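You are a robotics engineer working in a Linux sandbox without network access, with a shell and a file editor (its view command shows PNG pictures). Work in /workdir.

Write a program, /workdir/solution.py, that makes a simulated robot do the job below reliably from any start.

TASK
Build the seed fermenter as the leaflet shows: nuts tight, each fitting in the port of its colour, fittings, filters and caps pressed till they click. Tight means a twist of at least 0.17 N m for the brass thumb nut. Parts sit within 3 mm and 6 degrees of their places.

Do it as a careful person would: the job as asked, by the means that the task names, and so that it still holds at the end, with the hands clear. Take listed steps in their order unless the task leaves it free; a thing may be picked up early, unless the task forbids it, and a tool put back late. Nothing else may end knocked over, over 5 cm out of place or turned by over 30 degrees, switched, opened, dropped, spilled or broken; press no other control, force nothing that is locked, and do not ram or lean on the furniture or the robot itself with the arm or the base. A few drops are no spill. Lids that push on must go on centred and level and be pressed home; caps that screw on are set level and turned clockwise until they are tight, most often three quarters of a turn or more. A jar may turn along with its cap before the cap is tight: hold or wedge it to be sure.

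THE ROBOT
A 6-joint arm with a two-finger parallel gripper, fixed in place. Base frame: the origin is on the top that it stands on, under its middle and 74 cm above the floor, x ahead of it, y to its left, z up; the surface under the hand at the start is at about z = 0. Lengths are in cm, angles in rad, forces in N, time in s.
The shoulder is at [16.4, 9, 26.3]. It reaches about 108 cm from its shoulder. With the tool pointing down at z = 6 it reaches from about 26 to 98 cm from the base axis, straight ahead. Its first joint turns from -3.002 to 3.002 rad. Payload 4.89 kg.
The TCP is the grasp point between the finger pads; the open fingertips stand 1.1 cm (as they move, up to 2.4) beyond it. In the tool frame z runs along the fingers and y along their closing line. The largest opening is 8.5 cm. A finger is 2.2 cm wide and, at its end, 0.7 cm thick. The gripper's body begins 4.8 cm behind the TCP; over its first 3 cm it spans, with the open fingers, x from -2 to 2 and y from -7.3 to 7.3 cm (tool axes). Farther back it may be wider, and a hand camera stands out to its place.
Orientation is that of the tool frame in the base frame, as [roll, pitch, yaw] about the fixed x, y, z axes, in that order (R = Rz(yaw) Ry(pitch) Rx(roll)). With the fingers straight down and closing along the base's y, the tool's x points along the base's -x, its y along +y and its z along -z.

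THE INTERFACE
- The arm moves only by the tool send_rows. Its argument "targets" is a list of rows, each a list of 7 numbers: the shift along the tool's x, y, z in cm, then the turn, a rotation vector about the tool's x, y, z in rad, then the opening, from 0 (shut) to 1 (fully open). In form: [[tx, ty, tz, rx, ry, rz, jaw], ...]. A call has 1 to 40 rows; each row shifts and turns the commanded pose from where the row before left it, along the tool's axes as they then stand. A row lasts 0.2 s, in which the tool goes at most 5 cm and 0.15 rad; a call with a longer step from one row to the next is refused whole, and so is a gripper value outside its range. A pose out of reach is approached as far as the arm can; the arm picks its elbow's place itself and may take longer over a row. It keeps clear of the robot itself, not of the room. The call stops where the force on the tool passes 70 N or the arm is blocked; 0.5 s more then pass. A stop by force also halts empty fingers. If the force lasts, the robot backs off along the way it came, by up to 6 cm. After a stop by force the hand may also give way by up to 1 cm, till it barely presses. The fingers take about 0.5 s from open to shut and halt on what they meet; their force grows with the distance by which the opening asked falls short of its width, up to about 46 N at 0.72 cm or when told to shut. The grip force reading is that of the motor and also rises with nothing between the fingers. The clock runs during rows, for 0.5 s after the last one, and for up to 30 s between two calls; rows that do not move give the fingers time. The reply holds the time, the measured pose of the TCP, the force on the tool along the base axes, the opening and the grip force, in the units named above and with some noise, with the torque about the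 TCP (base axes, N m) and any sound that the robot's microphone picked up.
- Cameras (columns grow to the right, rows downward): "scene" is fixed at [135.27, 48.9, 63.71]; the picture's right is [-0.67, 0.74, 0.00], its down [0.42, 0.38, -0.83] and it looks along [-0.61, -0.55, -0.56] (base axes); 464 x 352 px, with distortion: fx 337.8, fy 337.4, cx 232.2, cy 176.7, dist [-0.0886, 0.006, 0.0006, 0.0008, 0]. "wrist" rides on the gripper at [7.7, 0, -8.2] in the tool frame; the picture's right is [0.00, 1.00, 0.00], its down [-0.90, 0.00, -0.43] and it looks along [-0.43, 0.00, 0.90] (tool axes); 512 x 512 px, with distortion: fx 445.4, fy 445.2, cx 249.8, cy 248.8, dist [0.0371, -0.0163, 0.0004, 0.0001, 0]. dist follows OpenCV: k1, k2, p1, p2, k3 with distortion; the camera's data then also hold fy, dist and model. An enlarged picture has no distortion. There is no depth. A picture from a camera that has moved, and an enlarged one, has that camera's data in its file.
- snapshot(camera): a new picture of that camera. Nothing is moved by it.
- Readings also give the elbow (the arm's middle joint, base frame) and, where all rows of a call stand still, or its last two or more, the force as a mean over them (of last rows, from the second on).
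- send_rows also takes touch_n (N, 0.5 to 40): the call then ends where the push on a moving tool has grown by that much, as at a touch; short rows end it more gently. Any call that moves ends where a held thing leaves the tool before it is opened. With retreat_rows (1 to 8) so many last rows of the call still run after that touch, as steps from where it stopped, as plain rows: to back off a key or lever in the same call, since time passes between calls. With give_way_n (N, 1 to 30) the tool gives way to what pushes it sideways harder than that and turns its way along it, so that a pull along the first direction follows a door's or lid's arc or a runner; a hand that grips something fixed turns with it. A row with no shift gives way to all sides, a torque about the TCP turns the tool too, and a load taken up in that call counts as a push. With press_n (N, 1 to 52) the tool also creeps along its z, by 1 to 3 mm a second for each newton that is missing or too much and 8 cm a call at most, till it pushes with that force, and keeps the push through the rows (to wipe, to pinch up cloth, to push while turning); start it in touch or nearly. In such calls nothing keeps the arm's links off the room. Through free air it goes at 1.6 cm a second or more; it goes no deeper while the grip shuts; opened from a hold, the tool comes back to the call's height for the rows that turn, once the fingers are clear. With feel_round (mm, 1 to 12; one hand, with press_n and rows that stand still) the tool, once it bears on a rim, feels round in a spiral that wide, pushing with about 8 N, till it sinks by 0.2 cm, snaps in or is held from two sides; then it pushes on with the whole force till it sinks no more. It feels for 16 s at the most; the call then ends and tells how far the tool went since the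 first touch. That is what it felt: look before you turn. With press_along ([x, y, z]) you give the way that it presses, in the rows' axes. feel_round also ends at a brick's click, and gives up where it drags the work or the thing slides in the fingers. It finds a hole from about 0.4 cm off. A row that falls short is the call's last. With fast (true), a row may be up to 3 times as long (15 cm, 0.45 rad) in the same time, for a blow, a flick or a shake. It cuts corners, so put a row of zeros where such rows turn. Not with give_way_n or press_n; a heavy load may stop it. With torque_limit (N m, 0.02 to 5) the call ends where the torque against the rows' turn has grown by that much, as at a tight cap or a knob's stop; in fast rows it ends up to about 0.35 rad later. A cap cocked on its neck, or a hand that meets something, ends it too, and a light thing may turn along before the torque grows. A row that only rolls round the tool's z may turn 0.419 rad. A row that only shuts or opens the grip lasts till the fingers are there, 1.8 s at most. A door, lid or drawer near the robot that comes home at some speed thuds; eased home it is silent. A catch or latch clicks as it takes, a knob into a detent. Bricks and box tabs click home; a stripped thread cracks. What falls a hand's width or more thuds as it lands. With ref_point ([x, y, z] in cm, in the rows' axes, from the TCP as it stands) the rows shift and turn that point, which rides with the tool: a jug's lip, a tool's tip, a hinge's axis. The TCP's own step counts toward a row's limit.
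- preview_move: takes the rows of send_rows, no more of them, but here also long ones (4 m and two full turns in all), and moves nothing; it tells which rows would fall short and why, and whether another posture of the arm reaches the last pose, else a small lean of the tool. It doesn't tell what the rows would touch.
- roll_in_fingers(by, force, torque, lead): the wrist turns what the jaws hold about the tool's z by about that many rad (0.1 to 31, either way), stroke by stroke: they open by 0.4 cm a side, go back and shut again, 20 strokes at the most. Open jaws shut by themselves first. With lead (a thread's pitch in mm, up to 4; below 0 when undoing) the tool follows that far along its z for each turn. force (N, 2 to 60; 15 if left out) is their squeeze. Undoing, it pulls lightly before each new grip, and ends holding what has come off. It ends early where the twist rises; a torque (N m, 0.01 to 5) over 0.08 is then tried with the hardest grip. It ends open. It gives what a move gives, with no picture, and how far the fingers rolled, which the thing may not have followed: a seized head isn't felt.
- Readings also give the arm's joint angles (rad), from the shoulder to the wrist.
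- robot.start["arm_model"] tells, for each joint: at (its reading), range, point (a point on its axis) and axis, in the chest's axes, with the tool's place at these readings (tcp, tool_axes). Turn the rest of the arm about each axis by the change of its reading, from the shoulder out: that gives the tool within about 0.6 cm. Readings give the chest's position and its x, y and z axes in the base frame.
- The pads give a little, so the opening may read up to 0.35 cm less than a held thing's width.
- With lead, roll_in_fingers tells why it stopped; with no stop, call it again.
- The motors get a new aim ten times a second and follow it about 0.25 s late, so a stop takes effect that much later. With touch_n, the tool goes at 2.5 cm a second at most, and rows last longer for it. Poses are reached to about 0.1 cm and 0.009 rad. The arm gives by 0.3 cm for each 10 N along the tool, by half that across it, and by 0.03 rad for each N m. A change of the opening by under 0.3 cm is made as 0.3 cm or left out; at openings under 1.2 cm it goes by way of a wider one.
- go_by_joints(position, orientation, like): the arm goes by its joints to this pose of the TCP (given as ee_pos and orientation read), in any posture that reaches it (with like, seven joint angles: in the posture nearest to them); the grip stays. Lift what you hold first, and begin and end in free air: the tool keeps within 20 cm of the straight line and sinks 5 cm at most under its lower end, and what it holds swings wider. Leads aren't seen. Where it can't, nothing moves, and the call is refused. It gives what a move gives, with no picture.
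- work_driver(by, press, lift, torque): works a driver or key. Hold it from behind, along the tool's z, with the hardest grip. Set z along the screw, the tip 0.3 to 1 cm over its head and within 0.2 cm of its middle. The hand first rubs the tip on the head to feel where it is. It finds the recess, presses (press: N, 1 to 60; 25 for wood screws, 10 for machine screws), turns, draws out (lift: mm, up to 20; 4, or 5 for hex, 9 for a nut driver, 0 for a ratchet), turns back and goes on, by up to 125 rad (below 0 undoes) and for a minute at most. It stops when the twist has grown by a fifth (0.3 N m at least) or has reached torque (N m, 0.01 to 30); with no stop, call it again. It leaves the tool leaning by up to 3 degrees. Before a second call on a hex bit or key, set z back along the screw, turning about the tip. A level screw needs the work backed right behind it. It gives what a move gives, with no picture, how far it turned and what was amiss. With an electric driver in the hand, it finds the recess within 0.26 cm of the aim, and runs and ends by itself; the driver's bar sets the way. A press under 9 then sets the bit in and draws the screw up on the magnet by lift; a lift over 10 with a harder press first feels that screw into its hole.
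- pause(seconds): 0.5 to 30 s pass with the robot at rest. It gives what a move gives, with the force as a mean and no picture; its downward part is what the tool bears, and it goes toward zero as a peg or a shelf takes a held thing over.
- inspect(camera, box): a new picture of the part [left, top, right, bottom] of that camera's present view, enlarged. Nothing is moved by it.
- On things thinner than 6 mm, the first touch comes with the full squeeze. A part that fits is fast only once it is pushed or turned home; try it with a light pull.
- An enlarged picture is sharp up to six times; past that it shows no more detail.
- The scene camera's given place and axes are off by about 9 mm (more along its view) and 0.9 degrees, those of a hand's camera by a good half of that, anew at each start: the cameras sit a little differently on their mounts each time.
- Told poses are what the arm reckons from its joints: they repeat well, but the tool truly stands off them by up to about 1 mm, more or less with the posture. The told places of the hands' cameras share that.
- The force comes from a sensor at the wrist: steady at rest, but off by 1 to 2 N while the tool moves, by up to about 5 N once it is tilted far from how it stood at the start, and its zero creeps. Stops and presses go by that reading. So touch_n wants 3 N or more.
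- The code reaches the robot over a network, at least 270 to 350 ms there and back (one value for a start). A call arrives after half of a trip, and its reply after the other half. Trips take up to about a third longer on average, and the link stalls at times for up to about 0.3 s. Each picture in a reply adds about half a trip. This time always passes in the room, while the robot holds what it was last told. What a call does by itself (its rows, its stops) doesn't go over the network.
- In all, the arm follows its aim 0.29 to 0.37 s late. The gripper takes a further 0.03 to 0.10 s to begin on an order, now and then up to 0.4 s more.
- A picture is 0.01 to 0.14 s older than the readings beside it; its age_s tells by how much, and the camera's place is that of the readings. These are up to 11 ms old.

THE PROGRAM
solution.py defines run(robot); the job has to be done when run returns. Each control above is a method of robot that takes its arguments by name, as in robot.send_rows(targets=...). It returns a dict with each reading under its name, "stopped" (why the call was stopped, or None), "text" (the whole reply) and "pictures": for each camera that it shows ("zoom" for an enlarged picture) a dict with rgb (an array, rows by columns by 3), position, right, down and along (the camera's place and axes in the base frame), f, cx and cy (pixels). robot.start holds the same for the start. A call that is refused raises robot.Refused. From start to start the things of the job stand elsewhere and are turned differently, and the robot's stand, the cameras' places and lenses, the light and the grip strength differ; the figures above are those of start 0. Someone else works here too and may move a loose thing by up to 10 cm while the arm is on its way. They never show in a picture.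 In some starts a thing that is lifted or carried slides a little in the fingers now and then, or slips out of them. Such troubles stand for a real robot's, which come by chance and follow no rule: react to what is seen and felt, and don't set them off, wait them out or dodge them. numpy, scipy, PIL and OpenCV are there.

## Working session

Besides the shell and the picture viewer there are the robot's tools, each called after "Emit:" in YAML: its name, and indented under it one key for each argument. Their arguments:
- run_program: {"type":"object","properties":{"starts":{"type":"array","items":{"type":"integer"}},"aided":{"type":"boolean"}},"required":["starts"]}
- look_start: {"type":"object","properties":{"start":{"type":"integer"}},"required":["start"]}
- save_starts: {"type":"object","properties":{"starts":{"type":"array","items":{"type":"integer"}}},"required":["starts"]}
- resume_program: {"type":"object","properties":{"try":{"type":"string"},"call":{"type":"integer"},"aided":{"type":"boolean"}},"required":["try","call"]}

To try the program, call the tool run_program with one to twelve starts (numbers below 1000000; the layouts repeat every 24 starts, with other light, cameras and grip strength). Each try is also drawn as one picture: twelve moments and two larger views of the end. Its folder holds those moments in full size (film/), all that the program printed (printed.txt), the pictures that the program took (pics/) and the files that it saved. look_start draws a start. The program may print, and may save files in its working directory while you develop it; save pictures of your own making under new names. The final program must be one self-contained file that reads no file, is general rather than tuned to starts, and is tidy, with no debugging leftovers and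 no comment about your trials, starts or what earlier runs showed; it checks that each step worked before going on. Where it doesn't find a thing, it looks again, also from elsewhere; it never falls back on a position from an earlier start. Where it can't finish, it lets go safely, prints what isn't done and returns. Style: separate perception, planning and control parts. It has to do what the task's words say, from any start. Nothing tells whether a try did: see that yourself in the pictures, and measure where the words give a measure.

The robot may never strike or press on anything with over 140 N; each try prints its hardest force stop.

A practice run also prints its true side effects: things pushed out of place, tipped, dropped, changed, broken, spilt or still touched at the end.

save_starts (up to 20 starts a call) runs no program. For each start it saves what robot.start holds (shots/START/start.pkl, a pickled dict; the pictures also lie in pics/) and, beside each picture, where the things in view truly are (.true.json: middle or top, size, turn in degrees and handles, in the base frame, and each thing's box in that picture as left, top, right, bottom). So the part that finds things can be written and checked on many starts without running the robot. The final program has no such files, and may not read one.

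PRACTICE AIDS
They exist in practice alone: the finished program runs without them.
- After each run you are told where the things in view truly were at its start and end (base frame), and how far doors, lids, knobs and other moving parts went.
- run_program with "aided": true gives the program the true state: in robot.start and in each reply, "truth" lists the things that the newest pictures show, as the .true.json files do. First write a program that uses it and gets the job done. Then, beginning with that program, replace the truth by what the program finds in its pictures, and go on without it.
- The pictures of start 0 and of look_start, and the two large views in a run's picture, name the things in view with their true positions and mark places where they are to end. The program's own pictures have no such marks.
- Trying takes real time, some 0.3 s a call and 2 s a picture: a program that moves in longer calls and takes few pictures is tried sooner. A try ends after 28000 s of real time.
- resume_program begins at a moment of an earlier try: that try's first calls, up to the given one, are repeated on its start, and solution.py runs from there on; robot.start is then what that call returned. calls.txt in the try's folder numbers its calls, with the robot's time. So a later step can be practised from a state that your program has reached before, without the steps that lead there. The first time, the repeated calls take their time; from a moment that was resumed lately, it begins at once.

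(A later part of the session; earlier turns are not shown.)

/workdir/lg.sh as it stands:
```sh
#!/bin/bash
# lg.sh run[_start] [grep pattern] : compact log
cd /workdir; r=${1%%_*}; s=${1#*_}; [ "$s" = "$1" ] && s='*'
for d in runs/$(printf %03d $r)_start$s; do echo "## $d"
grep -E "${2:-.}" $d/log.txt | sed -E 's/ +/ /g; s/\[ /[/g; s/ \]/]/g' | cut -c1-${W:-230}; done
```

```bash
cd /workdir; for s in 0 4 6 8 10 11; do W=210 ./lg.sh 28_$s 'TROUBLE|EXAMINE|UPTURN|DRAG|END|force on the tool passed|70 N|blocked'; done
```

```text
## runs/028_start0
[118|240] !! TROUBLE the spindle cap is not where it was
[128|291] EXAMINE spindle cap [98.5 -0.2 0.7] lean 0 low 0.04 q 0.97 [('purple spindle cap', [98.4, -0.1, 0.7], 0)]
[740|3081] END real 3081s
## runs/028_start4
[168|333] !! TROUBLE the head plate is not where it was
[178|463] EXAMINE head plate [91. -7.1 1.8] lean 0 low 0.10 q 0.90 [('beige head plate', [91.1, -8.1, 1.7], 0)]
[208|524] !! TROUBLE the thumb nut is not where it was
[218|598] EXAMINE thumb nut [50.1 2.8 0.9] lean 0 low 0.10 q 0.79 [('brass thumb nut', [59.0, 1.2, 0.9], 0), ('brass thumb nut', [62.4, 13.0, 0.9], 0), ('brass thumb nut', [50.1, 2.8, 0.9], 0)]
[508|2431] send_rows 1 [0.03 0.01 0.25] {} -> z 18.85 F [0.1, 0.1, 2.4] T [0.03, 0.11, 0.01] o 0.0 g 49.3 stopped in row 1: the force on the tool passed its limit at 70 N (the ['heard: snap', 'stops so far: 1, 
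[509|2435] send_rows 1 [-0.04 0. -2.] {} -> z 20.84 F [0.0, -0.6, 1.0] T [0.1, -0.02, -0.01] o 0.0 g 44.4 ['stops so far: 1, the hardest at 70 N']
[510|2436] send_rows 2 [0. 0. 0.] {} -> z 20.83 F [0.33, -0.39, 1.04] T [0.09, 0.0, -0.01] o 2.48 g 0.0 ['stops so far: 1, the hardest at 70 N']
[512|2440] send_rows 2 [0. 0. 0.] {} -> z 20.83 F [0.27, -0.37, 1.02] T [0.06, 0.03, -0.01] o 2.88 g 0.0 ['stops so far: 1, the hardest at 70 N']
[513|2442] send_rows 13 [31.37 -20.99 2.65] {} -> z 17.89 F [0.1, -0.2, 1.4] T [0.03, 0.0, 0.0] o 2.88 g 0.2 ['stops so far: 1, the hardest at 70 N']
[515|2444] send_rows 4 [-0.08 -0.04 1.63] {'touch_n': 12} -> z 16.22 F [0.2, -0.2, 1.4] T [0.04, 0.02, 0.01] o 2.88 g 0.1 ['stops so far: 1, the hardest at 70 N']
[516|2446] send_rows 9 [0.06 0.03 3.38] {'touch_n': 6} -> z 12.85 F [0.5, -0.1, 1.5] T [0.04, 0.05, 0.02] o 2.88 g 0.1 ['stops so far: 1, the hardest at 70 N']
[518|2449] send_rows 2 [0. 0. 0.] {} -> z 12.85 F [0.48, -0.07, 1.47] T [-0.02, 0.06, 0.01] o 1.68 g 59.9 ['stops so far: 1, the hardest at 70 N']
[519|2452] send_rows 6 [0.02 0. -2.5] {'touch_n': 12} -> z 15.36 F [0.7, -0.4, 0.9] T [0.08, 0.08, 0.0] o 1.68 g 59.5 ['stops so far: 1, the hardest at 70 N']
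[520|2455] send_rows 8 [0.05 0.03 -7.1] {} -> z 22.45 F [0.3, -0.2, 0.5] T [0.04, 0.04, -0.01] o 1.68 g 59.4 ['stops so far: 1, the hardest at 70 N']
[522|2461] send_rows 15 [-13.45 32.27 -6.43] {} -> z 29.04 F [0.7, -0.6, 0.9] T [0.11, 0.1, 0.02] o 1.68 g 59.9 ['stops so far: 1, the hardest at 70 N']
[526|2467] send_rows 4 [0.03 -0.02 2.59] {'touch_n': 12} -> z 26.46 F [0.3, 0.0, 1.1] T [0.03, 0.04, 0.0] o 1.68 g 59.5 ['stops so far: 1, the hardest at 70 N']
[528|2470] send_rows 4 [0.06 -0.03 0.] {'touch_n': 12} -> z 26.43 F [0.7, -0.2, 0.7] T [0.04, 0.09, 0.01] o 1.68 g 60.0 ['stops so far: 1, the hardest at 70 N']
[530|2473] send_rows 4 [0.04 -0.02 -0.03] {'touch_n': 12} -> z 26.45 F [0.2, -0.3, 0.8] T [0.06, 0.03, 0.0] o 1.68 g 59.5 ['stops so far: 1, the hardest at 70 N']
[532|2477] send_rows 8 [-0.05 0.05 1.43] {'touch_n': 6} -> z 25.02 F [0.7, -0.2, 0.6] T [0.04, 0.09, 0.01] o 1.68 g 59.7 ['stops so far: 1, the hardest at 70 N']
[533|2494] send_rows 18 [-0.02 -0.04 7.03] {'touch_n': 6} -> z 17.97 F [0.1, -0.4, 1.0] T [0.04, 0.01, 0.01] o 1.68 g 59.8 ['stops so far: 1, the hardest at 70 N']
[534|2500] send_rows 1 [0. 0. 0.25] {} -> z 17.81 F [0.3, -0.5, 2.3] T [0.08, 0.07, 0.01] o 1.68 g 59.6 ['stops so far: 1, the hardest at 70 N']
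[535|2506] send_rows 1 [0. 0. 0.25] {} -> z 17.80 F [-1.1, -0.1, 7.6] T [0.05, 0.09, 0.02] o 1.68 g 60.1 ['stops so far: 1, the hardest at 70 N']
[536|2511] send_rows 1 [0. -0.02 0.25] {} -> z 17.79 F [-0.9, -1.9, 11.8] T [0.02, 0.17, 0.01] o 1.68 g 59.1 ['stops so far: 1, the hardest at 70 N']
[537|2517] send_rows 1 [-0.02 -0.02 0.25] {} -> z 17.79 F [-0.3, -0.9, 18.2] T [0.09, 0.09, 0.0] o 1.68 g 59.7 ['stops so far: 1, the hardest at 70 N']
[538|2523] send_rows 1 [-0.01 -0.01 0.25] {} -> z 17.78 F [-2.0, 1.3, 22.4] T [0.17, 0.19, 0.02] o 1.68 g 59.1 ['stops so far: 1, the hardest at 70 N']
[539|2529] send_rows 1 [0.03 -0.03 0.25] {} -> z 17.77 F [-3.2, 0.0, 28.7] T [0.15, 0.2, 0.01] o 1.68 g 59.3 ['stops so far: 1, the hardest at 70 N']
[540|2535] send_rows 1 [-0.03 0.09 -1.1] {} -> z 17.80 F [-0.3, 0.1, 6.0] T [0.05, 0.09, 0.0] o 1.68 g 60.1 ['stops so far: 1, the hardest at 70 N']
[541|2541] send_rows 2 [0. 0. 0.] {} -> z 17.80 F [0.57, -0.12, 1.28] T [0.04, 0.04, 0.01] o 2.52 g 0.1 ['stops so far: 1, the hardest at 70 N']
[542|2542] send_rows 4 [0.02 0.04 -5.] {} -> z 22.61 F [1.0, 0.0, 0.3] T [0.01, 0.13, -0.01] o 2.52 g 0.1 ['stops so far: 1, the hardest at 70 N']
[544|2544] send_rows 2 [0. 0. 0.] {} -> z 22.58 F [0.77, 0.02, 0.48] T [0.0, 0.1, -0.02] o 0.0 g 44.8 ['stops so far: 1, the hardest at 70 N']
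[545|2545] send_rows 1 [0.03 0.02 0.43] {} -> z 22.12 F [0.5, 0.2, 1.3] T [-0.01, 0.08, 0.0] o 0.0 g 44.8 ['stops so far: 1, the hardest at 70 N']
[546|2547] send_rows 4 [0.04 0. 1.07] {'touch_n': 12} -> z 21.14 F [0.4, -0.2, 1.5] T [0.06, 0.05, 0.0] o 0.0 g 45.0 ['stops so far: 1, the hardest at 70 N']
[547|2552] send_rows 6 [-0.09 0.03 0.89] {'touch_n': 4} -> z 20.51 F [0.6, 0.1, 1.6] T [0.0, 0.06, 0.01] o 0.0 g 44.0 stopped in row 6: the force on the tool changed by as much as was aske ['stops so far: 1, th
[548|2558] send_rows 1 [0. 0. 0.25] {} -> z 20.50 F [0.3, -0.4, 7.2] T [0.02, 0.13, 0.01] o 0.0 g 49.5 ['stops so far: 1, the hardest at 70 N']
[549|2564] send_rows 1 [0. 0. 0.25] {} -> z 20.49 F [0.7, -0.4, 11.3] T [0.03, 0.18, 0.0] o 0.0 g 49.6 ['stops so far: 1, the hardest at 70 N']
[550|2570] send_rows 1 [0. 0. 0.25] {} -> z 20.49 F [-1.2, 0.5, 15.7] T [-0.03, 0.17, 0.0] o 0.0 g 49.9 ['stops so far: 1, the hardest at 70 N']
[551|2577] send_rows 1 [0.01 -0.02 0.25] {} -> z 20.49 F [-0.6, 0.2, 21.4] T [-0.01, 0.19, -0.01] o 0.0 g 50.0 ['stops so far: 1, the hardest at 70 N']
[552|2583] send_rows 1 [0.01 -0.02 0.25] {} -> z 20.47 F [-1.0, -0.2, 25.6] T [0.07, 0.15, 0.0] o 0.0 g 50.1 ['stops so far: 1, the hardest at 70 N']
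[553|2589] send_rows 1 [0. -0.02 0.25] {} -> z 20.38 F [-2.6, 0.1, 30.1] T [0.06, 0.22, 0.0] o 0.0 g 49.5 ['heard: snap', 'stops so far: 1, the hardest at 70 N']
[554|2595] send_rows 1 [-0.04 0.08 -1.16] {} -> z 20.39 F [-2.0, 0.3, 5.7] T [0.0, 0.05, -0.02] o 0.0 g 44.5 ['stops so far: 1, the hardest at 70 N']
[555|2599] send_rows 1 [0. 0. -2.] {} -> z 22.18 F [0.0, -0.4, 0.7] T [0.07, -0.01, 0.0] o 0.0 g 44.4 ['stops so far: 1, the hardest at 70 N']
[556|2600] send_rows 2 [0. 0. 0.] {} -> z 22.19 F [0.26, -0.21, 0.54] T [0.06, 0.05, -0.01] o 2.48 g 0.1 ['stops so far: 1, the hardest at 70 N']
[558|2603] send_rows 2 [0. 0. 0.] {} -> z 22.19 F [0.29, -0.21, 0.55] T [0.09, 0.02, -0.02] o 2.88 g 0.1 ['stops so far: 1, the hardest at 70 N']
[559|2605] send_rows 13 [-12.48 -16.19 4.37] {} -> z 17.80 F [0.4, 0.0, 0.9] T [0.02, 0.03, 0.01] o 2.88 g 0.0 ['stops so far: 1, the hardest at 70 N']
[561|2607] send_rows 4 [-0.04 0.01 1.54] {'touch_n': 12} -> z 16.21 F [0.6, 0.1, 1.0] T [0.0, 0.05, 0.01] o 2.88 g 0.1 ['stops so far: 1, the hardest at 70 N']
[562|2609] send_rows 9 [0. 0.03 3.34] {'touch_n': 6} -> z 12.92 F [1.0, 0.4, 1.5] T [-0.04, 0.14, 0.01] o 2.88 g 0.0 ['stops so far: 1, the hardest at 70 N']
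[564|2612] send_rows 2 [0. 0. 0.] {} -> z 12.94 F [0.61, 0.12, 1.7] T [0.01, 0.04, 0.02] o 1.68 g 59.3 ['stops so far: 1, the hardest at 70 N']
[565|2615] send_rows 6 [0.02 0. -2.5] {'touch_n': 12} -> z 15.40 F [0.9, -0.2, -0.7] T [0.05, 0.11, -0.02] o 1.68 g 59.3 ['stops so far: 1, the hardest at 70 N']
[566|2618] send_rows 8 [0.05 0. -7.1] {} -> z 22.52 F [0.5, 0.1, -0.4] T [0.01, 0.07, -0.01] o 1.68 g 59.7 ['stops so far: 1, the hardest at 70 N']
[568|2622] send_rows 9 [17.12 3.61 -6.21] {} -> z 28.76 F [0.3, -0.3, 0.1] T [0.04, 0.04, 0.02] o 1.68 g 59.3 ['stops so far: 1, the hardest at 70 N']
[572|2628] send_rows 4 [0.01 0. 2.26] {'touch_n': 12} -> z 26.55 F [0.6, 0.2, 0.3] T [0.01, 0.09, 0.0] o 1.68 g 59.4 ['stops so far: 1, the hardest at 70 N']
[574|2632] send_rows 7 [0.01 0. 1.4] {'touch_n': 6} -> z 25.12 F [0.5, -0.2, 0.6] T [0.05, 0.05, 0.01] o 1.68 g 59.8 ['stops so far: 1, the hardest at 70 N']
[575|2641] send_rows 18 [-0.01 0. 7.04] {'touch_n': 6} -> z 18.07 F [0.3, -0.1, 0.7] T [0.03, 0.04, 0.01] o 1.68 g 59.7 ['stops so far: 1, the hardest at 70 N']
[576|2646] send_rows 1 [-0.01 0. 0.25] {} -> z 17.87 F [0.3, -0.1, 1.2] T [0.05, 0.06, 0.01] o 1.68 g 60.1 ['stops so far: 1, the hardest at 70 N']
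[577|2652] send_rows 1 [-0.01 0. 0.25] {} -> z 17.86 F [-1.4, 0.1, 7.9] T [0.11, 0.14, 0.02] o 1.68 g 59.2 ['stops so far: 1, the hardest at 70 N']
[578|2659] send_rows 1 [-0.03 -0.01 0.25] {} -> z 17.85 F [-2.7, 0.5, 12.4] T [0.12, 0.18, 0.01] o 1.68 g 60.8 ['stops so far: 1, the hardest at 70 N']
[579|2664] send_rows 1 [-0.04 -0.03 0.25] {} -> z 17.85 F [-4.0, 0.9, 16.8] T [0.11, 0.23, 0.01] o 1.68 g 59.3 ['stops so far: 1, the hardest at 70 N']
[580|2669] send_rows 1 [-0.06 -0.04 0.25] {} -> z 17.84 F [-2.6, 0.6, 22.5] T [0.08, 0.28, -0.01] o 1.68 g 59.8 ['stops so far: 1, the hardest at 70 N']
[581|2676] send_rows 1 [-0.04 -0.03 0.25] {} -> z 17.78 F [-4.0, 0.9, 24.8] T [0.1, 0.26, 0.0] o 1.68 g 60.1 ['heard: snap', 'stops so far: 1, the hardest at 70 N']
[582|2681] send_rows 1 [0.12 0.05 -1.03] {} -> z 17.78 F [-0.9, 0.4, 3.5] T [0.01, 0.06, 0.01] o 1.68 g 59.6 ['stops so far: 1, the hardest at 70 N']
[583|2685] send_rows 2 [0. 0. 0.] {} -> z 17.65 F [0.12, -0.05, 1.52] T [0.06, 0.07, 0.0] o 2.56 g 0.1 ['stops so far: 1, the hardest at 70 N']
[584|2686] send_rows 4 [0.06 0.03 -5.] {} -> z 22.60 F [0.4, -0.3, 0.6] T [0.06, 0.04, -0.01] o 2.56 g 0.0 ['stops so far: 1, the hardest at 70 N']
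[586|2688] send_rows 2 [0. 0. 0.] {} -> z 22.58 F [0.49, -0.15, 0.6] T [0.02, 0.05, -0.01] o 2.96 g 0.1 ['stops so far: 1, the hardest at 70 N']
[587|2690] send_rows 12 [-30.95 -4.16 4.91] {} -> z 17.61 F [0.3, -0.1, 1.0] T [0.04, 0.03, 0.01] o 2.96 g 0.0 ['stops so far: 1, the hardest at 70 N']
[589|2692] send_rows 4 [0.02 0.15 1.72] {'touch_n': 12} -> z 15.85 F [0.7, 0.0, 1.0] T [0.01, 0.07, 0.01] o 2.96 g 0.0 ['stops so far: 1, the hardest at 70 N']
[590|2694] send_rows 9 [-0.02 0.01 3.39] {'touch_n': 6} -> z 12.46 F [0.2, 0.0, 1.3] T [0.03, 0.02, -0.01] o 2.96 g 0.0 ['stops so far: 1, the hardest at 70 N']
[592|2696] send_rows 2 [0. 0. 0.] {} -> z 12.47 F [0.22, 0.12, 1.63] T [-0.02, 0.02, 0.01] o 1.68 g 59.8 ['stops so far: 1, the hardest at 70 N']
[593|2699] send_rows 6 [0. 0.01 -2.5] {'touch_n': 12} -> z 14.99 F [0.6, 0.2, 0.6] T [-0.01, 0.08, 0.0] o 1.68 g 60.1 ['stops so far: 1, the hardest at 70 N']
[594|2702] send_rows 7 [0.01 0.03 -6.9] {} -> z 21.91 F [0.5, 0.0, -0.1] T [0.01, 0.06, 0.0] o 1.68 g 59.1 ['stops so far: 1, the hardest at 70 N']
[596|2707] send_rows 14 [37.22 2.59 -6.28] {} -> z 28.23 F [0.5, 0.1, 0.8] T [0.0, 0.06, 0.02] o 1.68 g 59.8 ['stops so far: 1, the hardest at 70 N']
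[600|2713] send_rows 4 [-0.03 0.06 2.33] {'touch_n': 12} -> z 25.85 F [0.6, 0.0, 0.9] T [0.02, 0.06, 0.0] o 1.68 g 59.8 ['stops so far: 1, the hardest at 70 N']
[602|2717] send_rows 7 [0. -0.04 1.37] {'touch_n': 6} -> z 24.52 F [0.7, -0.6, 0.9] T [0.11, 0.08, 0.0] o 1.68 g 59.4 ['stops so far: 1, the hardest at 70 N']
[603|2724] send_rows 18 [0.05 -0.01 6.87] {'touch_n': 6} -> z 17.63 F [0.4, 0.0, 0.9] T [-0.01, 0.07, 0.01] o 1.68 g 59.3 ['stops so far: 1, the hardest at 70 N']
[604|2729] send_rows 1 [0. 0. 0.25] {} -> z 17.47 F [0.7, 0.1, 1.1] T [0.0, 0.12, 0.01] o 1.68 g 59.4 ['stops so far: 1, the hardest at 70 N']
[605|2735] send_rows 1 [0. 0. 0.25] {} -> z 17.46 F [-1.6, 0.2, 7.7] T [0.03, 0.09, 0.02] o 1.68 g 59.8 ['stops so far: 1, the hardest at 70 N']
[606|2741] send_rows 1 [-0.03 -0.02 0.25] {} -> z 17.45 F [-2.8, 0.5, 12.3] T [0.04, 0.16, 0.02] o 1.68 g 60.1 ['stops so far: 1, the hardest at 70 N']
[607|2747] send_rows 1 [-0.04 -0.03 0.25] {} -> z 17.45 F [-2.7, -1.2, 15.9] T [-0.02, 0.2, 0.02] o 1.68 g 59.5 ['stops so far: 1, the hardest at 70 N']
[608|2752] send_rows 1 [-0.05 -0.01 0.25] {} -> z 17.44 F [-3.2, 2.0, 21.9] T [0.03, 0.2, 0.03] o 1.68 g 60.2 ['stops so far: 1, the hardest at 70 N']
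[609|2758] send_rows 1 [-0.03 -0.06 0.25] {} -> z 17.44 F [-3.4, 0.4, 25.5] T [0.01, 0.2, 0.02] o 1.68 g 59.5 ['stops so far: 1, the hardest at 70 N']
[610|2764] send_rows 1 [-0.05 -0.04 0.25] {} -> z 17.32 F [-3.4, 1.1, 29.8] T [0.09, 0.15, 0.02] o 1.68 g 60.2 ['heard: snap', 'stops so far: 1, the hardest at 70 N']
[611|2770] send_rows 1 [0.11 0.15 -1.22] {} -> z 17.32 F [-1.8, 0.1, 4.9] T [0.03, -0.1, 0.02] o 1.68 g 59.5 ['stops so far: 1, the hardest at 70 N']
[612|2777] send_rows 2 [0. 0. 0.] {} -> z 17.32 F [0.23, 0.17, 1.28] T [-0.02, 0.01, 0.02] o 2.52 g 0.0 ['stops so far: 1, the hardest at 70 N']
[613|2778] send_rows 4 [0.01 0.03 -5.] {} -> z 22.15 F [0.4, 0.0, 0.8] T [0.03, 0.04, -0.01] o 2.52 g 0.1 ['stops so far: 1, the hardest at 70 N']
[615|2781] send_rows 2 [0. 0. 0.] {} -> z 22.12 F [0.44, -0.22, 0.7] T [0.12, 0.02, -0.01] o 2.92 g 0.1 ['stops so far: 1, the hardest at 70 N']
[616|2784] send_rows 17 [-47.53 -1.19 3.22] {} -> z 19.07 F [0.8, 0.0, 1.0] T [0.02, 0.1, 0.01] o 2.92 g 0.1 ['stops so far: 1, the hardest at 70 N']
[618|2787] send_rows 4 [0.05 0.22 1.67] {'touch_n': 12} -> z 17.31 F [0.1, -0.5, 1.2] T [0.1, -0.01, 0.02] o 2.92 g 0.0 ['stops so far: 1, the hardest at 70 N']
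[619|2788] send_rows 9 [0.01 -0.02 3.45] {'touch_n': 6} -> z 13.86 F [0.2, -0.2, 1.0] T [0.05, 0.02, 0.01] o 2.92 g 0.0 ['stops so far: 1, the hardest at 70 N']
[621|2791] send_rows 2 [0. 0. 0.] {} -> z 13.87 F [0.48, -0.25, 1.54] T [0.07, 0.06, -0.01] o 1.68 g 60.1 ['stops so far: 1, the hardest at 70 N']
[622|2794] send_rows 6 [0. 0. -2.5] {'touch_n': 12} -> z 16.41 F [0.4, 0.0, 0.6] T [0.02, 0.03, -0.01] o 1.68 g 59.6 ['stops so far: 1, the hardest at 70 N']
[623|2797] send_rows 8 [0. 0. -7.3] {} -> z 23.74 F [1.0, -0.3, 0.4] T [0.06, 0.11, -0.01] o 1.68 g 59.3 ['stops so far: 1, the hardest at 70 N']
[625|2803] send_rows 16 [39.83 -2.34 -6.23] {} -> z 29.97 F [1.0, 0.0, 0.9] T [0.02, 0.12, 0.01] o 1.68 g 59.6 ['stops so far: 1, the hardest at 70 N']
[629|2809] send_rows 4 [0.03 -0.16 2.39] {'touch_n': 12} -> z 27.62 F [0.7, -0.1, 0.8] T [0.02, 0.07, 0.01] o 1.68 g 59.6 ['stops so far: 1, the hardest at 70 N']
[631|2813] send_rows 8 [0.04 -0.04 1.43] {'touch_n': 6} -> z 26.23 F [0.8, 0.1, 0.6] T [0.0, 0.11, 0.0] o 1.68 g 59.8 ['stops so far: 1, the hardest at 70 N']
[632|2821] send_rows 19 [0.01 -0.06 7.29] {'touch_n': 6} -> z 18.94 F [0.4, -0.4, 1.2] T [0.05, 0.07, 0.0] o 1.68 g 59.9 ['stops so far: 1, the hardest at 70 N']
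[633|2826] send_rows 1 [-0.01 0. 0.25] {} -> z 18.81 F [-0.1, 0.0, 4.0] T [0.01, 0.04, 0.01] o 1.68 g 59.8 ['stops so far: 1, the hardest at 70 N']
[634|2832] send_rows 1 [-0.01 -0.01 0.25] {} -> z 18.80 F [-1.5, 0.0, 11.0] T [0.06, 0.1, 0.02] o 1.68 g 59.6 ['stops so far: 1, the hardest at 70 N']
[635|2839] send_rows 1 [-0.03 -0.02 0.25] {} -> z 18.79 F [-1.0, 1.2, 15.1] T [0.1, 0.08, 0.02] o 1.68 g 60.2 ['stops so far: 1, the hardest at 70 N']
[636|2844] send_rows 1 [-0.01 -0.03 0.25] {} -> z 18.78 F [-3.3, -0.7, 21.7] T [-0.01, 0.24, 0.01] o 1.68 g 59.2 ['stops so far: 1, the hardest at 70 N']
< truncated lines 105-377 >
... 1 [-0.02 -0.08 -0.86] {} -> z 18.55 F [-0.3, -1.0, 5.5] T [0.18, 0.05, 0.01] o 1.68 g 54.8 ['stops so far: 1, the hardest at 70 N']
[596|2472] send_rows 2 [0. 0. 0.] {} -> z 18.54 F [0.2, -1.29, 0.37] T [0.18, 0.0, 0.01] o 2.52 g 0.0 ['stops so far: 1, the hardest at 70 N']
[597|2474] send_rows 4 [0.01 0.01 -5.] {} -> z 23.39 F [0.1, -0.7, -0.2] T [0.11, 0.02, 0.0] o 2.52 g 0.0 ['stops so far: 1, the hardest at 70 N']
[599|2476] send_rows 2 [0. 0. 0.] {} -> z 23.38 F [0.06, -0.75, -0.02] T [0.14, -0.02, -0.01] o 2.92 g 0.1 ['stops so far: 1, the hardest at 70 N']
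[600|2478] send_rows 9 [19.46 9.17 5.66] {} -> z 17.76 F [0.1, -1.6, 0.2] T [0.24, 0.01, 0.0] o 2.92 g 0.1 ['stops so far: 1, the hardest at 70 N']
[602|2480] send_rows 4 [-0.01 0.1 1.46] {'touch_n': 12} -> z 16.37 F [0.3, -1.0, 0.6] T [0.13, 0.04, 0.02] o 2.92 g 0.1 ['stops so far: 1, the hardest at 70 N']
[603|2482] send_rows 9 [-0.01 -0.03 3.59] {'touch_n': 6} -> z 12.74 F [-0.2, -0.8, 0.8] T [0.11, -0.05, 0.01] o 2.92 g 0.1 ['stops so far: 1, the hardest at 70 N']
[605|2484] send_rows 2 [0. 0. 0.] {} -> z 12.74 F [-0.09, -0.84, 0.85] T [0.12, 0.02, 0.01] o 1.68 g 54.8 ['stops so far: 1, the hardest at 70 N']
[606|2487] send_rows 6 [-0.01 0.01 -2.5] {'touch_n': 12} -> z 15.20 F [-0.1, -0.6, 0.2] T [0.09, -0.02, 0.0] o 1.68 g 55.0 ['stops so far: 1, the hardest at 70 N']
[607|2490] send_rows 8 [-0.04 0.03 -7.3] {} -> z 22.55 F [0.2, -2.2, -1.0] T [0.3, 0.04, -0.01] o 1.68 g 54.8 ['stops so far: 1, the hardest at 70 N']
[609|2495] send_rows 12 [-25.94 -7.18 -6.09] {} -> z 28.72 F [0.4, -1.2, -0.1] T [0.18, 0.06, 0.01] o 1.68 g 55.1 ['stops so far: 1, the hardest at 70 N']
[613|2501] send_rows 4 [-0.03 0.12 2.31] {'touch_n': 12} -> z 26.37 F [-0.2, -0.8, -0.4] T [0.12, -0.02, 0.01] o 1.68 g 54.8 ['stops so far: 1, the hardest at 70 N']
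[615|2505] send_rows 7 [0. 0.02 1.36] {'touch_n': 6} -> z 25.08 F [-0.5, -1.5, 0.8] T [0.22, -0.08, 0.01] o 1.68 g 54.8 ['stops so far: 1, the hardest at 70 N']
[616|2512] send_rows 19 [0.09 0. 7.29] {'touch_n': 6} -> z 17.76 F [-0.4, -0.9, 0.1] T [0.19, -0.07, 0.0] o 1.68 g 54.8 ['stops so far: 1, the hardest at 70 N']
[617|2519] send_rows 1 [0.01 0. 0.25] {} -> z 17.66 F [-0.8, -0.3, 3.2] T [0.12, -0.02, 0.0] o 1.68 g 54.7 ['stops so far: 1, the hardest at 70 N']
[618|2525] send_rows 1 [0. 0.01 0.25] {} -> z 17.65 F [-2.7, 0.0, 9.3] T [0.13, 0.03, 0.0] o 1.68 g 54.9 ['stops so far: 1, the hardest at 70 N']
[619|2531] send_rows 1 [0.02 0.04 0.25] {} -> z 17.64 F [-2.4, 1.8, 13.5] T [0.2, 0.01, 0.01] o 1.68 g 55.6 ['stops so far: 1, the hardest at 70 N']
[620|2539] send_rows 1 [0. 0.05 0.25] {} -> z 17.63 F [-2.1, -0.3, 19.1] T [0.2, 0.01, 0.0] o 1.68 g 54.8 ['stops so far: 1, the hardest at 70 N']
[621|2545] send_rows 1 [0.02 0.03 0.25] {} -> z 17.55 F [-1.6, 1.3, 21.9] T [0.14, 0.15, 0.01] o 1.68 g 54.8 ['heard: snap', 'stops so far: 1, the hardest at 70 N']
[622|2551] send_rows 1 [-0.06 -0.06 -0.88] {} -> z 17.55 F [-0.9, -0.6, 4.9] T [0.14, 0.02, 0.01] o 1.68 g 54.3 ['stops so far: 1, the hardest at 70 N']
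[623|2556] send_rows 2 [0. 0. 0.] {} -> z 17.55 F [0.06, -0.53, 0.44] T [0.06, -0.04, 0.01] o 2.52 g 0.1 ['stops so far: 1, the hardest at 70 N']
[624|2558] send_rows 4 [-0.06 -0.02 -5.] {} -> z 22.40 F [1.0, -0.4, 0.2] T [0.06, 0.12, -0.02] o 2.52 g 0.0 ['stops so far: 1, the hardest at 70 N']
[626|2561] send_rows 2 [0. 0. 0.] {} -> z 22.39 F [0.83, -0.73, 0.26] T [0.09, 0.09, -0.01] o 3.45 g 0.0 ['stops so far: 1, the hardest at 70 N']
[627|2563] send_rows 12 [30.03 9.49 3.54] {} -> z 18.71 F [0.3, -0.9, 1.6] T [0.13, 0.04, 0.0] o 3.45 g 0.1 ['stops so far: 1, the hardest at 70 N']
[629|2565] send_rows 4 [-0.02 -0.13 1.05] {'touch_n': 12} -> z 17.65 F [0.1, -1.7, 0.4] T [0.25, 0.02, 0.0] o 3.45 g 0.1 ['stops so far: 1, the hardest at 70 N']
[630|2567] send_rows 10 [0.04 0.06 3.96] {'touch_n': 6} -> z 13.73 F [0.9, -1.1, 0.6] T [0.17, 0.12, 0.0] o 3.45 g 0.2 ['stops so far: 1, the hardest at 70 N']
[632|2570] send_rows 2 [0. 0. 0.] {} -> z 13.75 F [0.08, -0.85, 1.15] T [0.19, 0.03, 0.01] o 2.16 g 54.8 ['stops so far: 1, the hardest at 70 N']
[633|2572] send_rows 6 [0. -0.01 -2.5] {'touch_n': 12} -> z 16.28 F [-0.3, -1.0, -0.8] T [0.14, -0.05, 0.01] o 2.16 g 54.7 ['stops so far: 1, the hardest at 70 N']
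[634|2574] send_rows 1 [0. 0. -0.2] {} -> z 16.41 F [0.1, -1.3, -0.8] T [0.2, 0.02, 0.0] o 2.16 g 54.6 ['stops so far: 1, the hardest at 70 N']
[636|2580] send_rows 12 [-27.91 -10.31 -8.44] {} -> z 24.91 F [0.5, -0.9, -0.6] T [0.13, 0.06, 0.01] o 2.16 g 55.0 ['stops so far: 1, the hardest at 70 N']
[640|2586] send_rows 4 [0.03 0.01 2.37] {'touch_n': 12} -> z 22.49 F [0.2, -1.5, 0.0] T [0.22, 0.01, 0.02] o 2.16 g 54.4 ['stops so far: 1, the hardest at 70 N']
[642|2593] send_rows 8 [0.01 0.03 1.52] {'touch_n': 6} -> z 20.98 F [0.2, -0.9, 0.3] T [0.11, 0.0, 0.01] o 2.16 g 54.6 ['stops so far: 1, the hardest at 70 N']
[643|2599] send_rows 1 [-0.01 0.01 0.25] {} -> z 20.90 F [0.0, -0.5, 3.5] T [0.11, 0.06, 0.0] o 2.16 g 54.8 ['stops so far: 1, the hardest at 70 N']
[644|2605] send_rows 1 [-0.01 0.01 0.25] {} -> z 20.89 F [-1.5, -0.5, 9.3] T [0.12, 0.12, 0.01] o 2.16 g 54.0 ['stops so far: 1, the hardest at 70 N']
[645|2611] send_rows 1 [0.01 0.03 0.25] {} -> z 20.88 F [-1.6, -1.4, 13.0] T [0.11, 0.13, 0.01] o 2.16 g 55.0 ['stops so far: 1, the hardest at 70 N']
[646|2618] send_rows 1 [0.02 0.02 0.25] {} -> z 20.78 F [-1.1, 0.1, 15.4] T [0.19, 0.14, 0.0] o 2.16 g 54.8 ['heard: snap', 'stops so far: 1, the hardest at 70 N']
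[647|2624] send_rows 1 [0. -0.07 -0.68] {} -> z 20.78 F [-0.8, -0.6, 3.2] T [0.13, 0.0, 0.01] o 2.16 g 54.6 ['stops so far: 1, the hardest at 70 N']
[648|2629] send_rows 2 [0. 0. 0.] {} -> z 20.68 F [-0.14, -1.25, 1.0] T [0.18, -0.04, 0.01] o 3.04 g 0.0 ['stops so far: 1, the hardest at 70 N']
[649|2630] send_rows 4 [-0.01 -0.02 -5.] {} -> z 25.69 F [0.5, -0.6, -0.4] T [0.1, 0.06, 0.0] o 3.04 g 0.0 ['stops so far: 1, the hardest at 70 N']
[651|2633] send_rows 2 [0. 0. 0.] {} -> z 25.66 F [0.33, -0.6, -0.47] T [0.1, 0.01, -0.01] o 2.64 g 0.0 ['stops so far: 1, the hardest at 70 N']
[652|2636] send_rows 13 [0.77 27.09 17.71] {} -> z 7.97 F [0.8, -0.4, 1.5] T [0.05, 0.1, 0.0] o 2.64 g 0.0 ['stops so far: 1, the hardest at 70 N']
[654|2638] send_rows 4 [0. 0. 3.24] {'touch_n': 12} -> z 4.67 F [-0.1, -1.2, 0.9] T [0.17, -0.02, 0.01] o 2.64 g 0.1 ['stops so far: 1, the hardest at 70 N']
[655|2640] send_rows 5 [-0.01 -0.03 1.8] {'touch_n': 6} -> z 2.87 F [0.7, -0.1, 0.5] T [0.01, 0.09, 0.0] o 2.64 g 0.1 ['stops so far: 1, the hardest at 70 N']
[657|2642] send_rows 2 [0. 0. 0.] {} -> z 2.87 F [0.68, -0.17, 0.66] T [0.02, 0.14, 0.01] o 1.36 g 55.0 ['stops so far: 1, the hardest at 70 N']
[658|2645] send_rows 6 [0. 0. -2.5] {'touch_n': 12} -> z 5.38 F [-0.6, -0.3, 0.5] T [0.05, -0.09, 0.0] o 1.36 g 54.3 ['stops so far: 1, the hardest at 70 N']
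[660|2652] send_rows 14 [0.24 -26.01 -18.43] {} -> z 23.80 F [0.6, -0.2, 0.4] T [0.03, 0.07, 0.01] o 1.36 g 55.0 ['stops so far: 1, the hardest at 70 N']
[664|2660] send_rows 4 [0.09 0.02 2.36] {'touch_n': 12} -> z 21.41 F [0.6, -0.4, 0.8] T [0.04, 0.09, 0.01] o 1.36 g 54.7 ['stops so far: 1, the hardest at 70 N']
[666|2668] send_rows 7 [0.03 0.05 1.2] {'touch_n': 6} -> z 20.22 F [-0.3, -1.2, 0.7] T [0.12, -0.03, 0.0] o 1.36 g 54.4 ['stops so far: 1, the hardest at 70 N']
[667|2675] send_rows 1 [0.02 0.01 0.25] {} -> z 20.06 F [-0.6, -2.1, 3.1] T [0.13, -0.09, 0.01] o 1.36 g 54.7 ['stops so far: 1, the hardest at 70 N']
[668|2682] send_rows 1 [0.04 0.01 0.25] {} -> z 20.05 F [-1.1, -1.7, 7.3] T [0.18, -0.03, 0.0] o 1.36 g 55.0 ['stops so far: 1, the hardest at 70 N']
[669|2688] send_rows 1 [0.04 0.02 0.25] {} -> z 20.04 F [-0.5, -1.2, 13.1] T [0.18, -0.13, -0.01] o 1.36 g 54.6 ['stops so far: 1, the hardest at 70 N']
[670|2693] send_rows 1 [0.02 0.01 0.25] {} -> z 20.03 F [-0.8, -1.1, 17.1] T [0.17, -0.1, 0.01] o 1.36 g 54.5 ['stops so far: 1, the hardest at 70 N']
[671|2700] send_rows 1 [0.03 0.02 0.25] {} -> z 19.93 F [-2.8, -0.6, 21.9] T [0.2, -0.03, 0.01] o 1.36 g 54.4 ['heard: snap', 'stops so far: 1, the hardest at 70 N']
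[672|2706] send_rows 1 [-0.08 -0.06 -0.81] {} -> z 19.93 F [-0.8, -1.3, 5.5] T [0.1, -0.01, 0.0] o 1.36 g 54.7 ['stops so far: 1, the hardest at 70 N']
[673|2712] send_rows 2 [0. 0. 0.] {} -> z 19.93 F [-0.5, -1.45, 0.59] T [0.18, -0.08, 0.0] o 2.24 g 0.0 ['stops so far: 1, the hardest at 70 N']
[674|2713] send_rows 4 [-0.12 -0.04 -5.] {} -> z 24.83 F [0.3, -1.4, -0.1] T [0.2, 0.03, -0.01] o 2.24 g 0.0 ['stops so far: 1, the hardest at 70 N']
[676|2716] send_rows 2 [0. 0. 0.] {} -> z 24.81 F [0.46, -1.47, -0.04] T [0.2, 0.09, -0.02] o 3.83 g 0.1 ['stops so far: 1, the hardest at 70 N']
[677|2718] send_rows 11 [3.09 19.34 16.44] {} -> z 8.26 F [0.7, -1.1, 0.8] T [0.17, 0.09, 0.0] o 3.83 g 0.1 ['stops so far: 1, the hardest at 70 N']
[679|2720] send_rows 4 [-0.13 -0.09 2.21] {'touch_n': 12} -> z 6.07 F [1.1, -0.7, 0.6] T [0.1, 0.16, 0.0] o 3.83 g 0.1 ['stops so far: 1, the hardest at 70 N']
[680|2721] send_rows 8 [0. 0.05 2.83] {'touch_n': 6} -> z 3.21 F [0.0, -1.1, 0.6] T [0.17, 0.0, 0.01] o 3.83 g 0.1 ['stops so far: 1, the hardest at 70 N']
[682|2724] send_rows 2 [0. 0. 0.] {} -> z 3.21 F [-0.15, -0.57, 1.11] T [0.06, 0.02, 0.02] o 2.6 g 54.2 ['stops so far: 1, the hardest at 70 N']
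[683|2726] send_rows 5 [0.01 0. -2.5] {'touch_n': 12} -> z 5.71 F [0.3, -1.4, -0.3] T [0.21, 0.02, -0.01] o 2.6 g 54.7 ['stops so far: 1, the hardest at 70 N']
[685|2731] send_rows 12 [-0.18 -18.67 -19.51] {} -> z 25.31 F [-0.1, -0.5, 0.7] T [0.07, -0.01, 0.0] o 2.6 g 55.0 ['stops so far: 1, the hardest at 70 N']
[689|2738] send_rows 4 [-0.11 0.1 2.39] {'touch_n': 12} -> z 22.89 F [0.0, -1.1, 0.0] T [0.16, -0.02, 0.01] o 2.6 g 54.7 ['stops so far: 1, the hardest at 70 N']
[691|2745] send_rows 7 [-0.02 0.02 1.22] {'touch_n': 6} -> z 21.66 F [0.5, -1.0, 0.4] T [0.17, 0.0, 0.0] o 2.6 g 54.6 ['stops so far: 1, the hardest at 70 N']
[692|2751] send_rows 1 [-0.01 -0.01 0.25] {} -> z 21.42 F [0.9, -1.8, 0.3] T [0.25, 0.09, 0.02] o 2.6 g 54.8 ['stops so far: 1, the hardest at 70 N']
[693|2758] send_rows 1 [0. -0.02 0.25] {} -> z 21.39 F [-0.1, -1.6, 4.8] T [0.25, 0.08, 0.01] o 2.6 g 54.6 ['stops so far: 1, the hardest at 70 N']
[694|2764] send_rows 1 [0.01 0. 0.25] {} -> z 21.38 F [-2.0, -0.9, 11.2] T [0.26, 0.15, 0.02] o 2.6 g 54.8 ['stops so far: 1, the hardest at 70 N']
[695|2770] send_rows 1 [0.02 0.02 0.25] {} -> z 21.37 F [-1.0, -2.0, 15.3] T [0.23, 0.13, 0.01] o 2.6 g 55.1 ['stops so far: 1, the hardest at 70 N']
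[696|2776] send_rows 1 [0.02 0. 0.25] {} -> z 21.38 F [-0.5, -0.9, 19.1] T [0.33, 0.1, 0.02] o 2.6 g 55.0 ['stops so far: 1, the hardest at 70 N']
[697|2783] send_rows 1 [0. 0.01 0.25] {} -> z 21.29 F [-2.4, 0.2, 24.9] T [0.3, 0.18, 0.02] o 2.6 g 54.6 ['heard: snap', 'stops so far: 1, the hardest at 70 N']
[698|2789] send_rows 1 [-0.06 -0.02 -0.96] {} -> z 21.29 F [-0.2, -1.4, 5.4] T [0.22, 0.11, 0.01] o 2.6 g 55.1 ['stops so far: 1, the hardest at 70 N']
[699|2795] send_rows 2 [0. 0. 0.] {} -> z 21.28 F [0.58, -1.86, 0.79] T [0.25, 0.04, 0.01] o 3.41 g 0.0 ['stops so far: 1, the hardest at 70 N']
[700|2796] send_rows 4 [-0.01 0.01 -5.] {} -> z 26.12 F [0.1, -1.2, 0.6] T [0.17, 0.02, -0.01] o 3.41 g 0.1 ['stops so far: 1, the hardest at 70 N']
[702|2799] send_rows 2 [0. 0. 0.] {} -> z 26.13 F [0.75, -0.91, 0.28] T [0.11, 0.11, 0.0] o 4.6 g 0.2 ['stops so far: 1, the hardest at 70 N']
[703|2802] send_rows 14 [2.87 32.58 17.97] {} -> z 8.25 F [0.2, -0.6, 0.4] T [0.1, 0.02, 0.01] o 4.6 g 0.1 ['stops so far: 1, the hardest at 70 N']
[705|2804] send_rows 4 [0.11 -0.07 2.24] {'touch_n': 12} -> z 5.95 F [0.0, -1.4, 0.3] T [0.21, 0.0, 0.0] o 4.6 g 0.0 ['stops so far: 1, the hardest at 70 N']
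[706|2806] send_rows 7 [0.01 0.04 2.74] {'touch_n': 6} -> z 3.21 F [0.0, -1.4, 1.0] T [0.19, -0.01, 0.01] o 4.6 g 0.1 ['stops so far: 1, the hardest at 70 N']
[708|2808] send_rows 2 [0. 0. 0.] {} -> z 3.22 F [-0.11, -1.33, 1.3] T [0.19, -0.02, 0.01] o 3.35 g 54.6 ['stops so far: 1, the hardest at 70 N']
[709|2811] send_rows 6 [-0.01 0. -2.5] {'touch_n': 12} -> z 5.73 F [0.3, -1.3, 0.2] T [0.19, 0.05, -0.01] o 3.35 g 54.6 ['stops so far: 1, the hardest at 70 N']
[711|2816] send_rows 15 [-4.86 -34.57 -22.12] {} -> z 27.80 F [-0.1, -0.7, 0.9] T [0.09, -0.03, 0.0] o 3.35 g 54.3 ['stops so far: 1, the hardest at 70 N']
[715|2822] send_rows 4 [0.02 0.02 2.23] {'touch_n': 12} -> z 25.59 F [0.3, -1.0, 0.0] T [0.14, 0.03, 0.0] o 3.35 g 54.6 ['stops so far: 1, the hardest at 70 N']
[717|2830] send_rows 7 [0.02 0.04 1.26] {'touch_n': 6} -> z 24.84 F [-0.1, -1.3, 1.0] T [0.22, 0.0, 0.0] o 3.35 g 54.2 stopped in row 7: the force on the tool changed by as much as was aske ['stops so far: 1, t
[718|2836] send_rows 1 [0.01 0. 0.25] {} -> z 24.67 F [0.6, -0.4, 0.9] T [0.2, 0.02, 0.0] o 3.35 g 54.8 ['stops so far: 1, the hardest at 70 N']
[719|2842] send_rows 1 [-0.01 0. 0.25] {} -> z 24.33 F [-0.1, -0.9, 0.9] T [0.17, -0.01, 0.01] o 3.35 g 55.1 ['stops so far: 1, the hardest at 70 N']
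[720|2849] send_rows 1 [0. 0.01 0.25] {} -> z 24.22 F [0.2, -1.1, 2.4] T [0.18, 0.02, 0.0] o 3.35 g 54.7 ['stops so far: 1, the hardest at 70 N']
[721|2855] send_rows 1 [0. 0. 0.25] {} -> z 24.21 F [-0.6, -0.9, 7.2] T [0.22, 0.08, 0.01] o 3.35 g 55.3 ['stops so far: 1, the hardest at 70 N']
[722|2862] send_rows 1 [0.01 0.01 0.25] {} -> z 24.20 F [-1.5, -0.6, 13.9] T [0.19, 0.13, 0.01] o 3.35 g 54.9 ['stops so far: 1, the hardest at 70 N']
[723|2868] send_rows 1 [0.01 0.02 0.25] {} -> z 24.20 F [0.9, -0.9, 17.5] T [0.24, 0.03, 0.0] o 3.35 g 55.0 ['stops so far: 1, the hardest at 70 N']
[724|2874] send_rows 1 [-0.01 0. 0.25] {} -> z 24.18 F [-1.1, -1.4, 23.9] T [0.18, 0.12, 0.0] o 3.35 g 55.3 ['stops so far: 1, the hardest at 70 N']
[725|2881] send_rows 1 [0.02 0.01 0.25] {} -> z 24.09 F [-1.2, 0.7, 26.4] T [0.19, 0.15, 0.0] o 3.35 g 54.6 ['heard: snap', 'stops so far: 1, the hardest at 70 N']
[726|2887] send_rows 1 [-0.03 -0.01 -1.07] {} -> z 24.09 F [0.4, -0.7, 5.6] T [0.15, 0.0, 0.0] o 3.35 g 54.7 ['stops so far: 1, the hardest at 70 N']
[727|2893] send_rows 2 [0. 0. 0.] {} -> z 24.08 F [0.09, -0.81, 0.42] T [0.12, -0.06, 0.01] o 4.2 g 0.0 ['stops so far: 1, the hardest at 70 N']
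[728|2894] send_rows 4 [-0.01 -0.01 -5.] {} -> z 28.92 F [0.2, -0.8, 0.1] T [0.11, 0.01, 0.0] o 4.2 g 0.1 ['stops so far: 1, the hardest at 70 N']
[730|2896] send_rows 2 [0. 0. 0.] {} -> z 28.89 F [0.04, -1.12, 0.35] T [0.15, 0.02, 0.0] o 5.01 g 0.1 ['stops so far: 1, the hardest at 70 N']
[731|2897] send_rows 4 [-0.01 -0.01 -5.] {} -> z 33.95 F [-0.3, -0.5, 0.4] T [0.05, -0.05, -0.01] o 5.01 g 0.2 ['stops so far: 1, the hardest at 70 N']
[732|2900] send_rows 13 [43.34 -3.92 -7.77] {} -> z 41.69 F [-0.4, -0.8, 0.3] T [0.12, -0.05, 0.0] o 5.01 g 0.1 ['stops so far: 1, the hardest at 70 N']
[732|2900] END real 2900s
```

```bash
cd /workdir; ls; wc -l src/*; cat lg.sh; ls runs | tail -20
```

```text
an1.py
bak
base.py
build.sh
cal1.py
cal2.py
cal3.py
cal4.py
cal5.py
cal6.py
cfg.json
dev.py
dev2.py
e1.py
e2.py
ed.py
idstat.py
lg.sh
mont.py
mount0.pkl
pics
runs
shots
solution.py
src
start0
t1.py
t10.py
t11.py
t12.py
t13.py
t2.py
t3.py
t4.py
t5.py
t6.py
t7.py
t8.py
t9.py
v
x1.py
x2.py
x3.py
x4.py
x5.py
   134 src/devtail.py
    89 src/kin.py
    91 src/p0_head.py
   325 src/p1_parts.py
   448 src/p2_vision.py
   352 src/p3_plan.py
   117 src/p4_control.py
   331 src/p5_job.py
   392 src/p6_build.py
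   203 src/vis.py
  2482 total
#!/bin/bash
# lg.sh run[_start] [grep pattern] : compact log
cd /workdir; r=${1%%_*}; s=${1#*_}; [ "$s" = "$1" ] && s='*'
for d in runs/$(printf %03d $r)_start$s; do echo "## $d"
grep -E "${2:-.}" $d/log.txt | sed -E 's/ +/ /g; s/\[ /[/g; s/ \]/]/g' | cut -c1-${W:-230}; done
027_start11
027_start2
027_start3
027_start4
027_start5
027_start7
027_start8
027_start9
028_start0
028_start1
028_start10
028_start11
028_start2
028_start3
028_start4
028_start5
028_start6
028_start7
028_start8
028_start9
```

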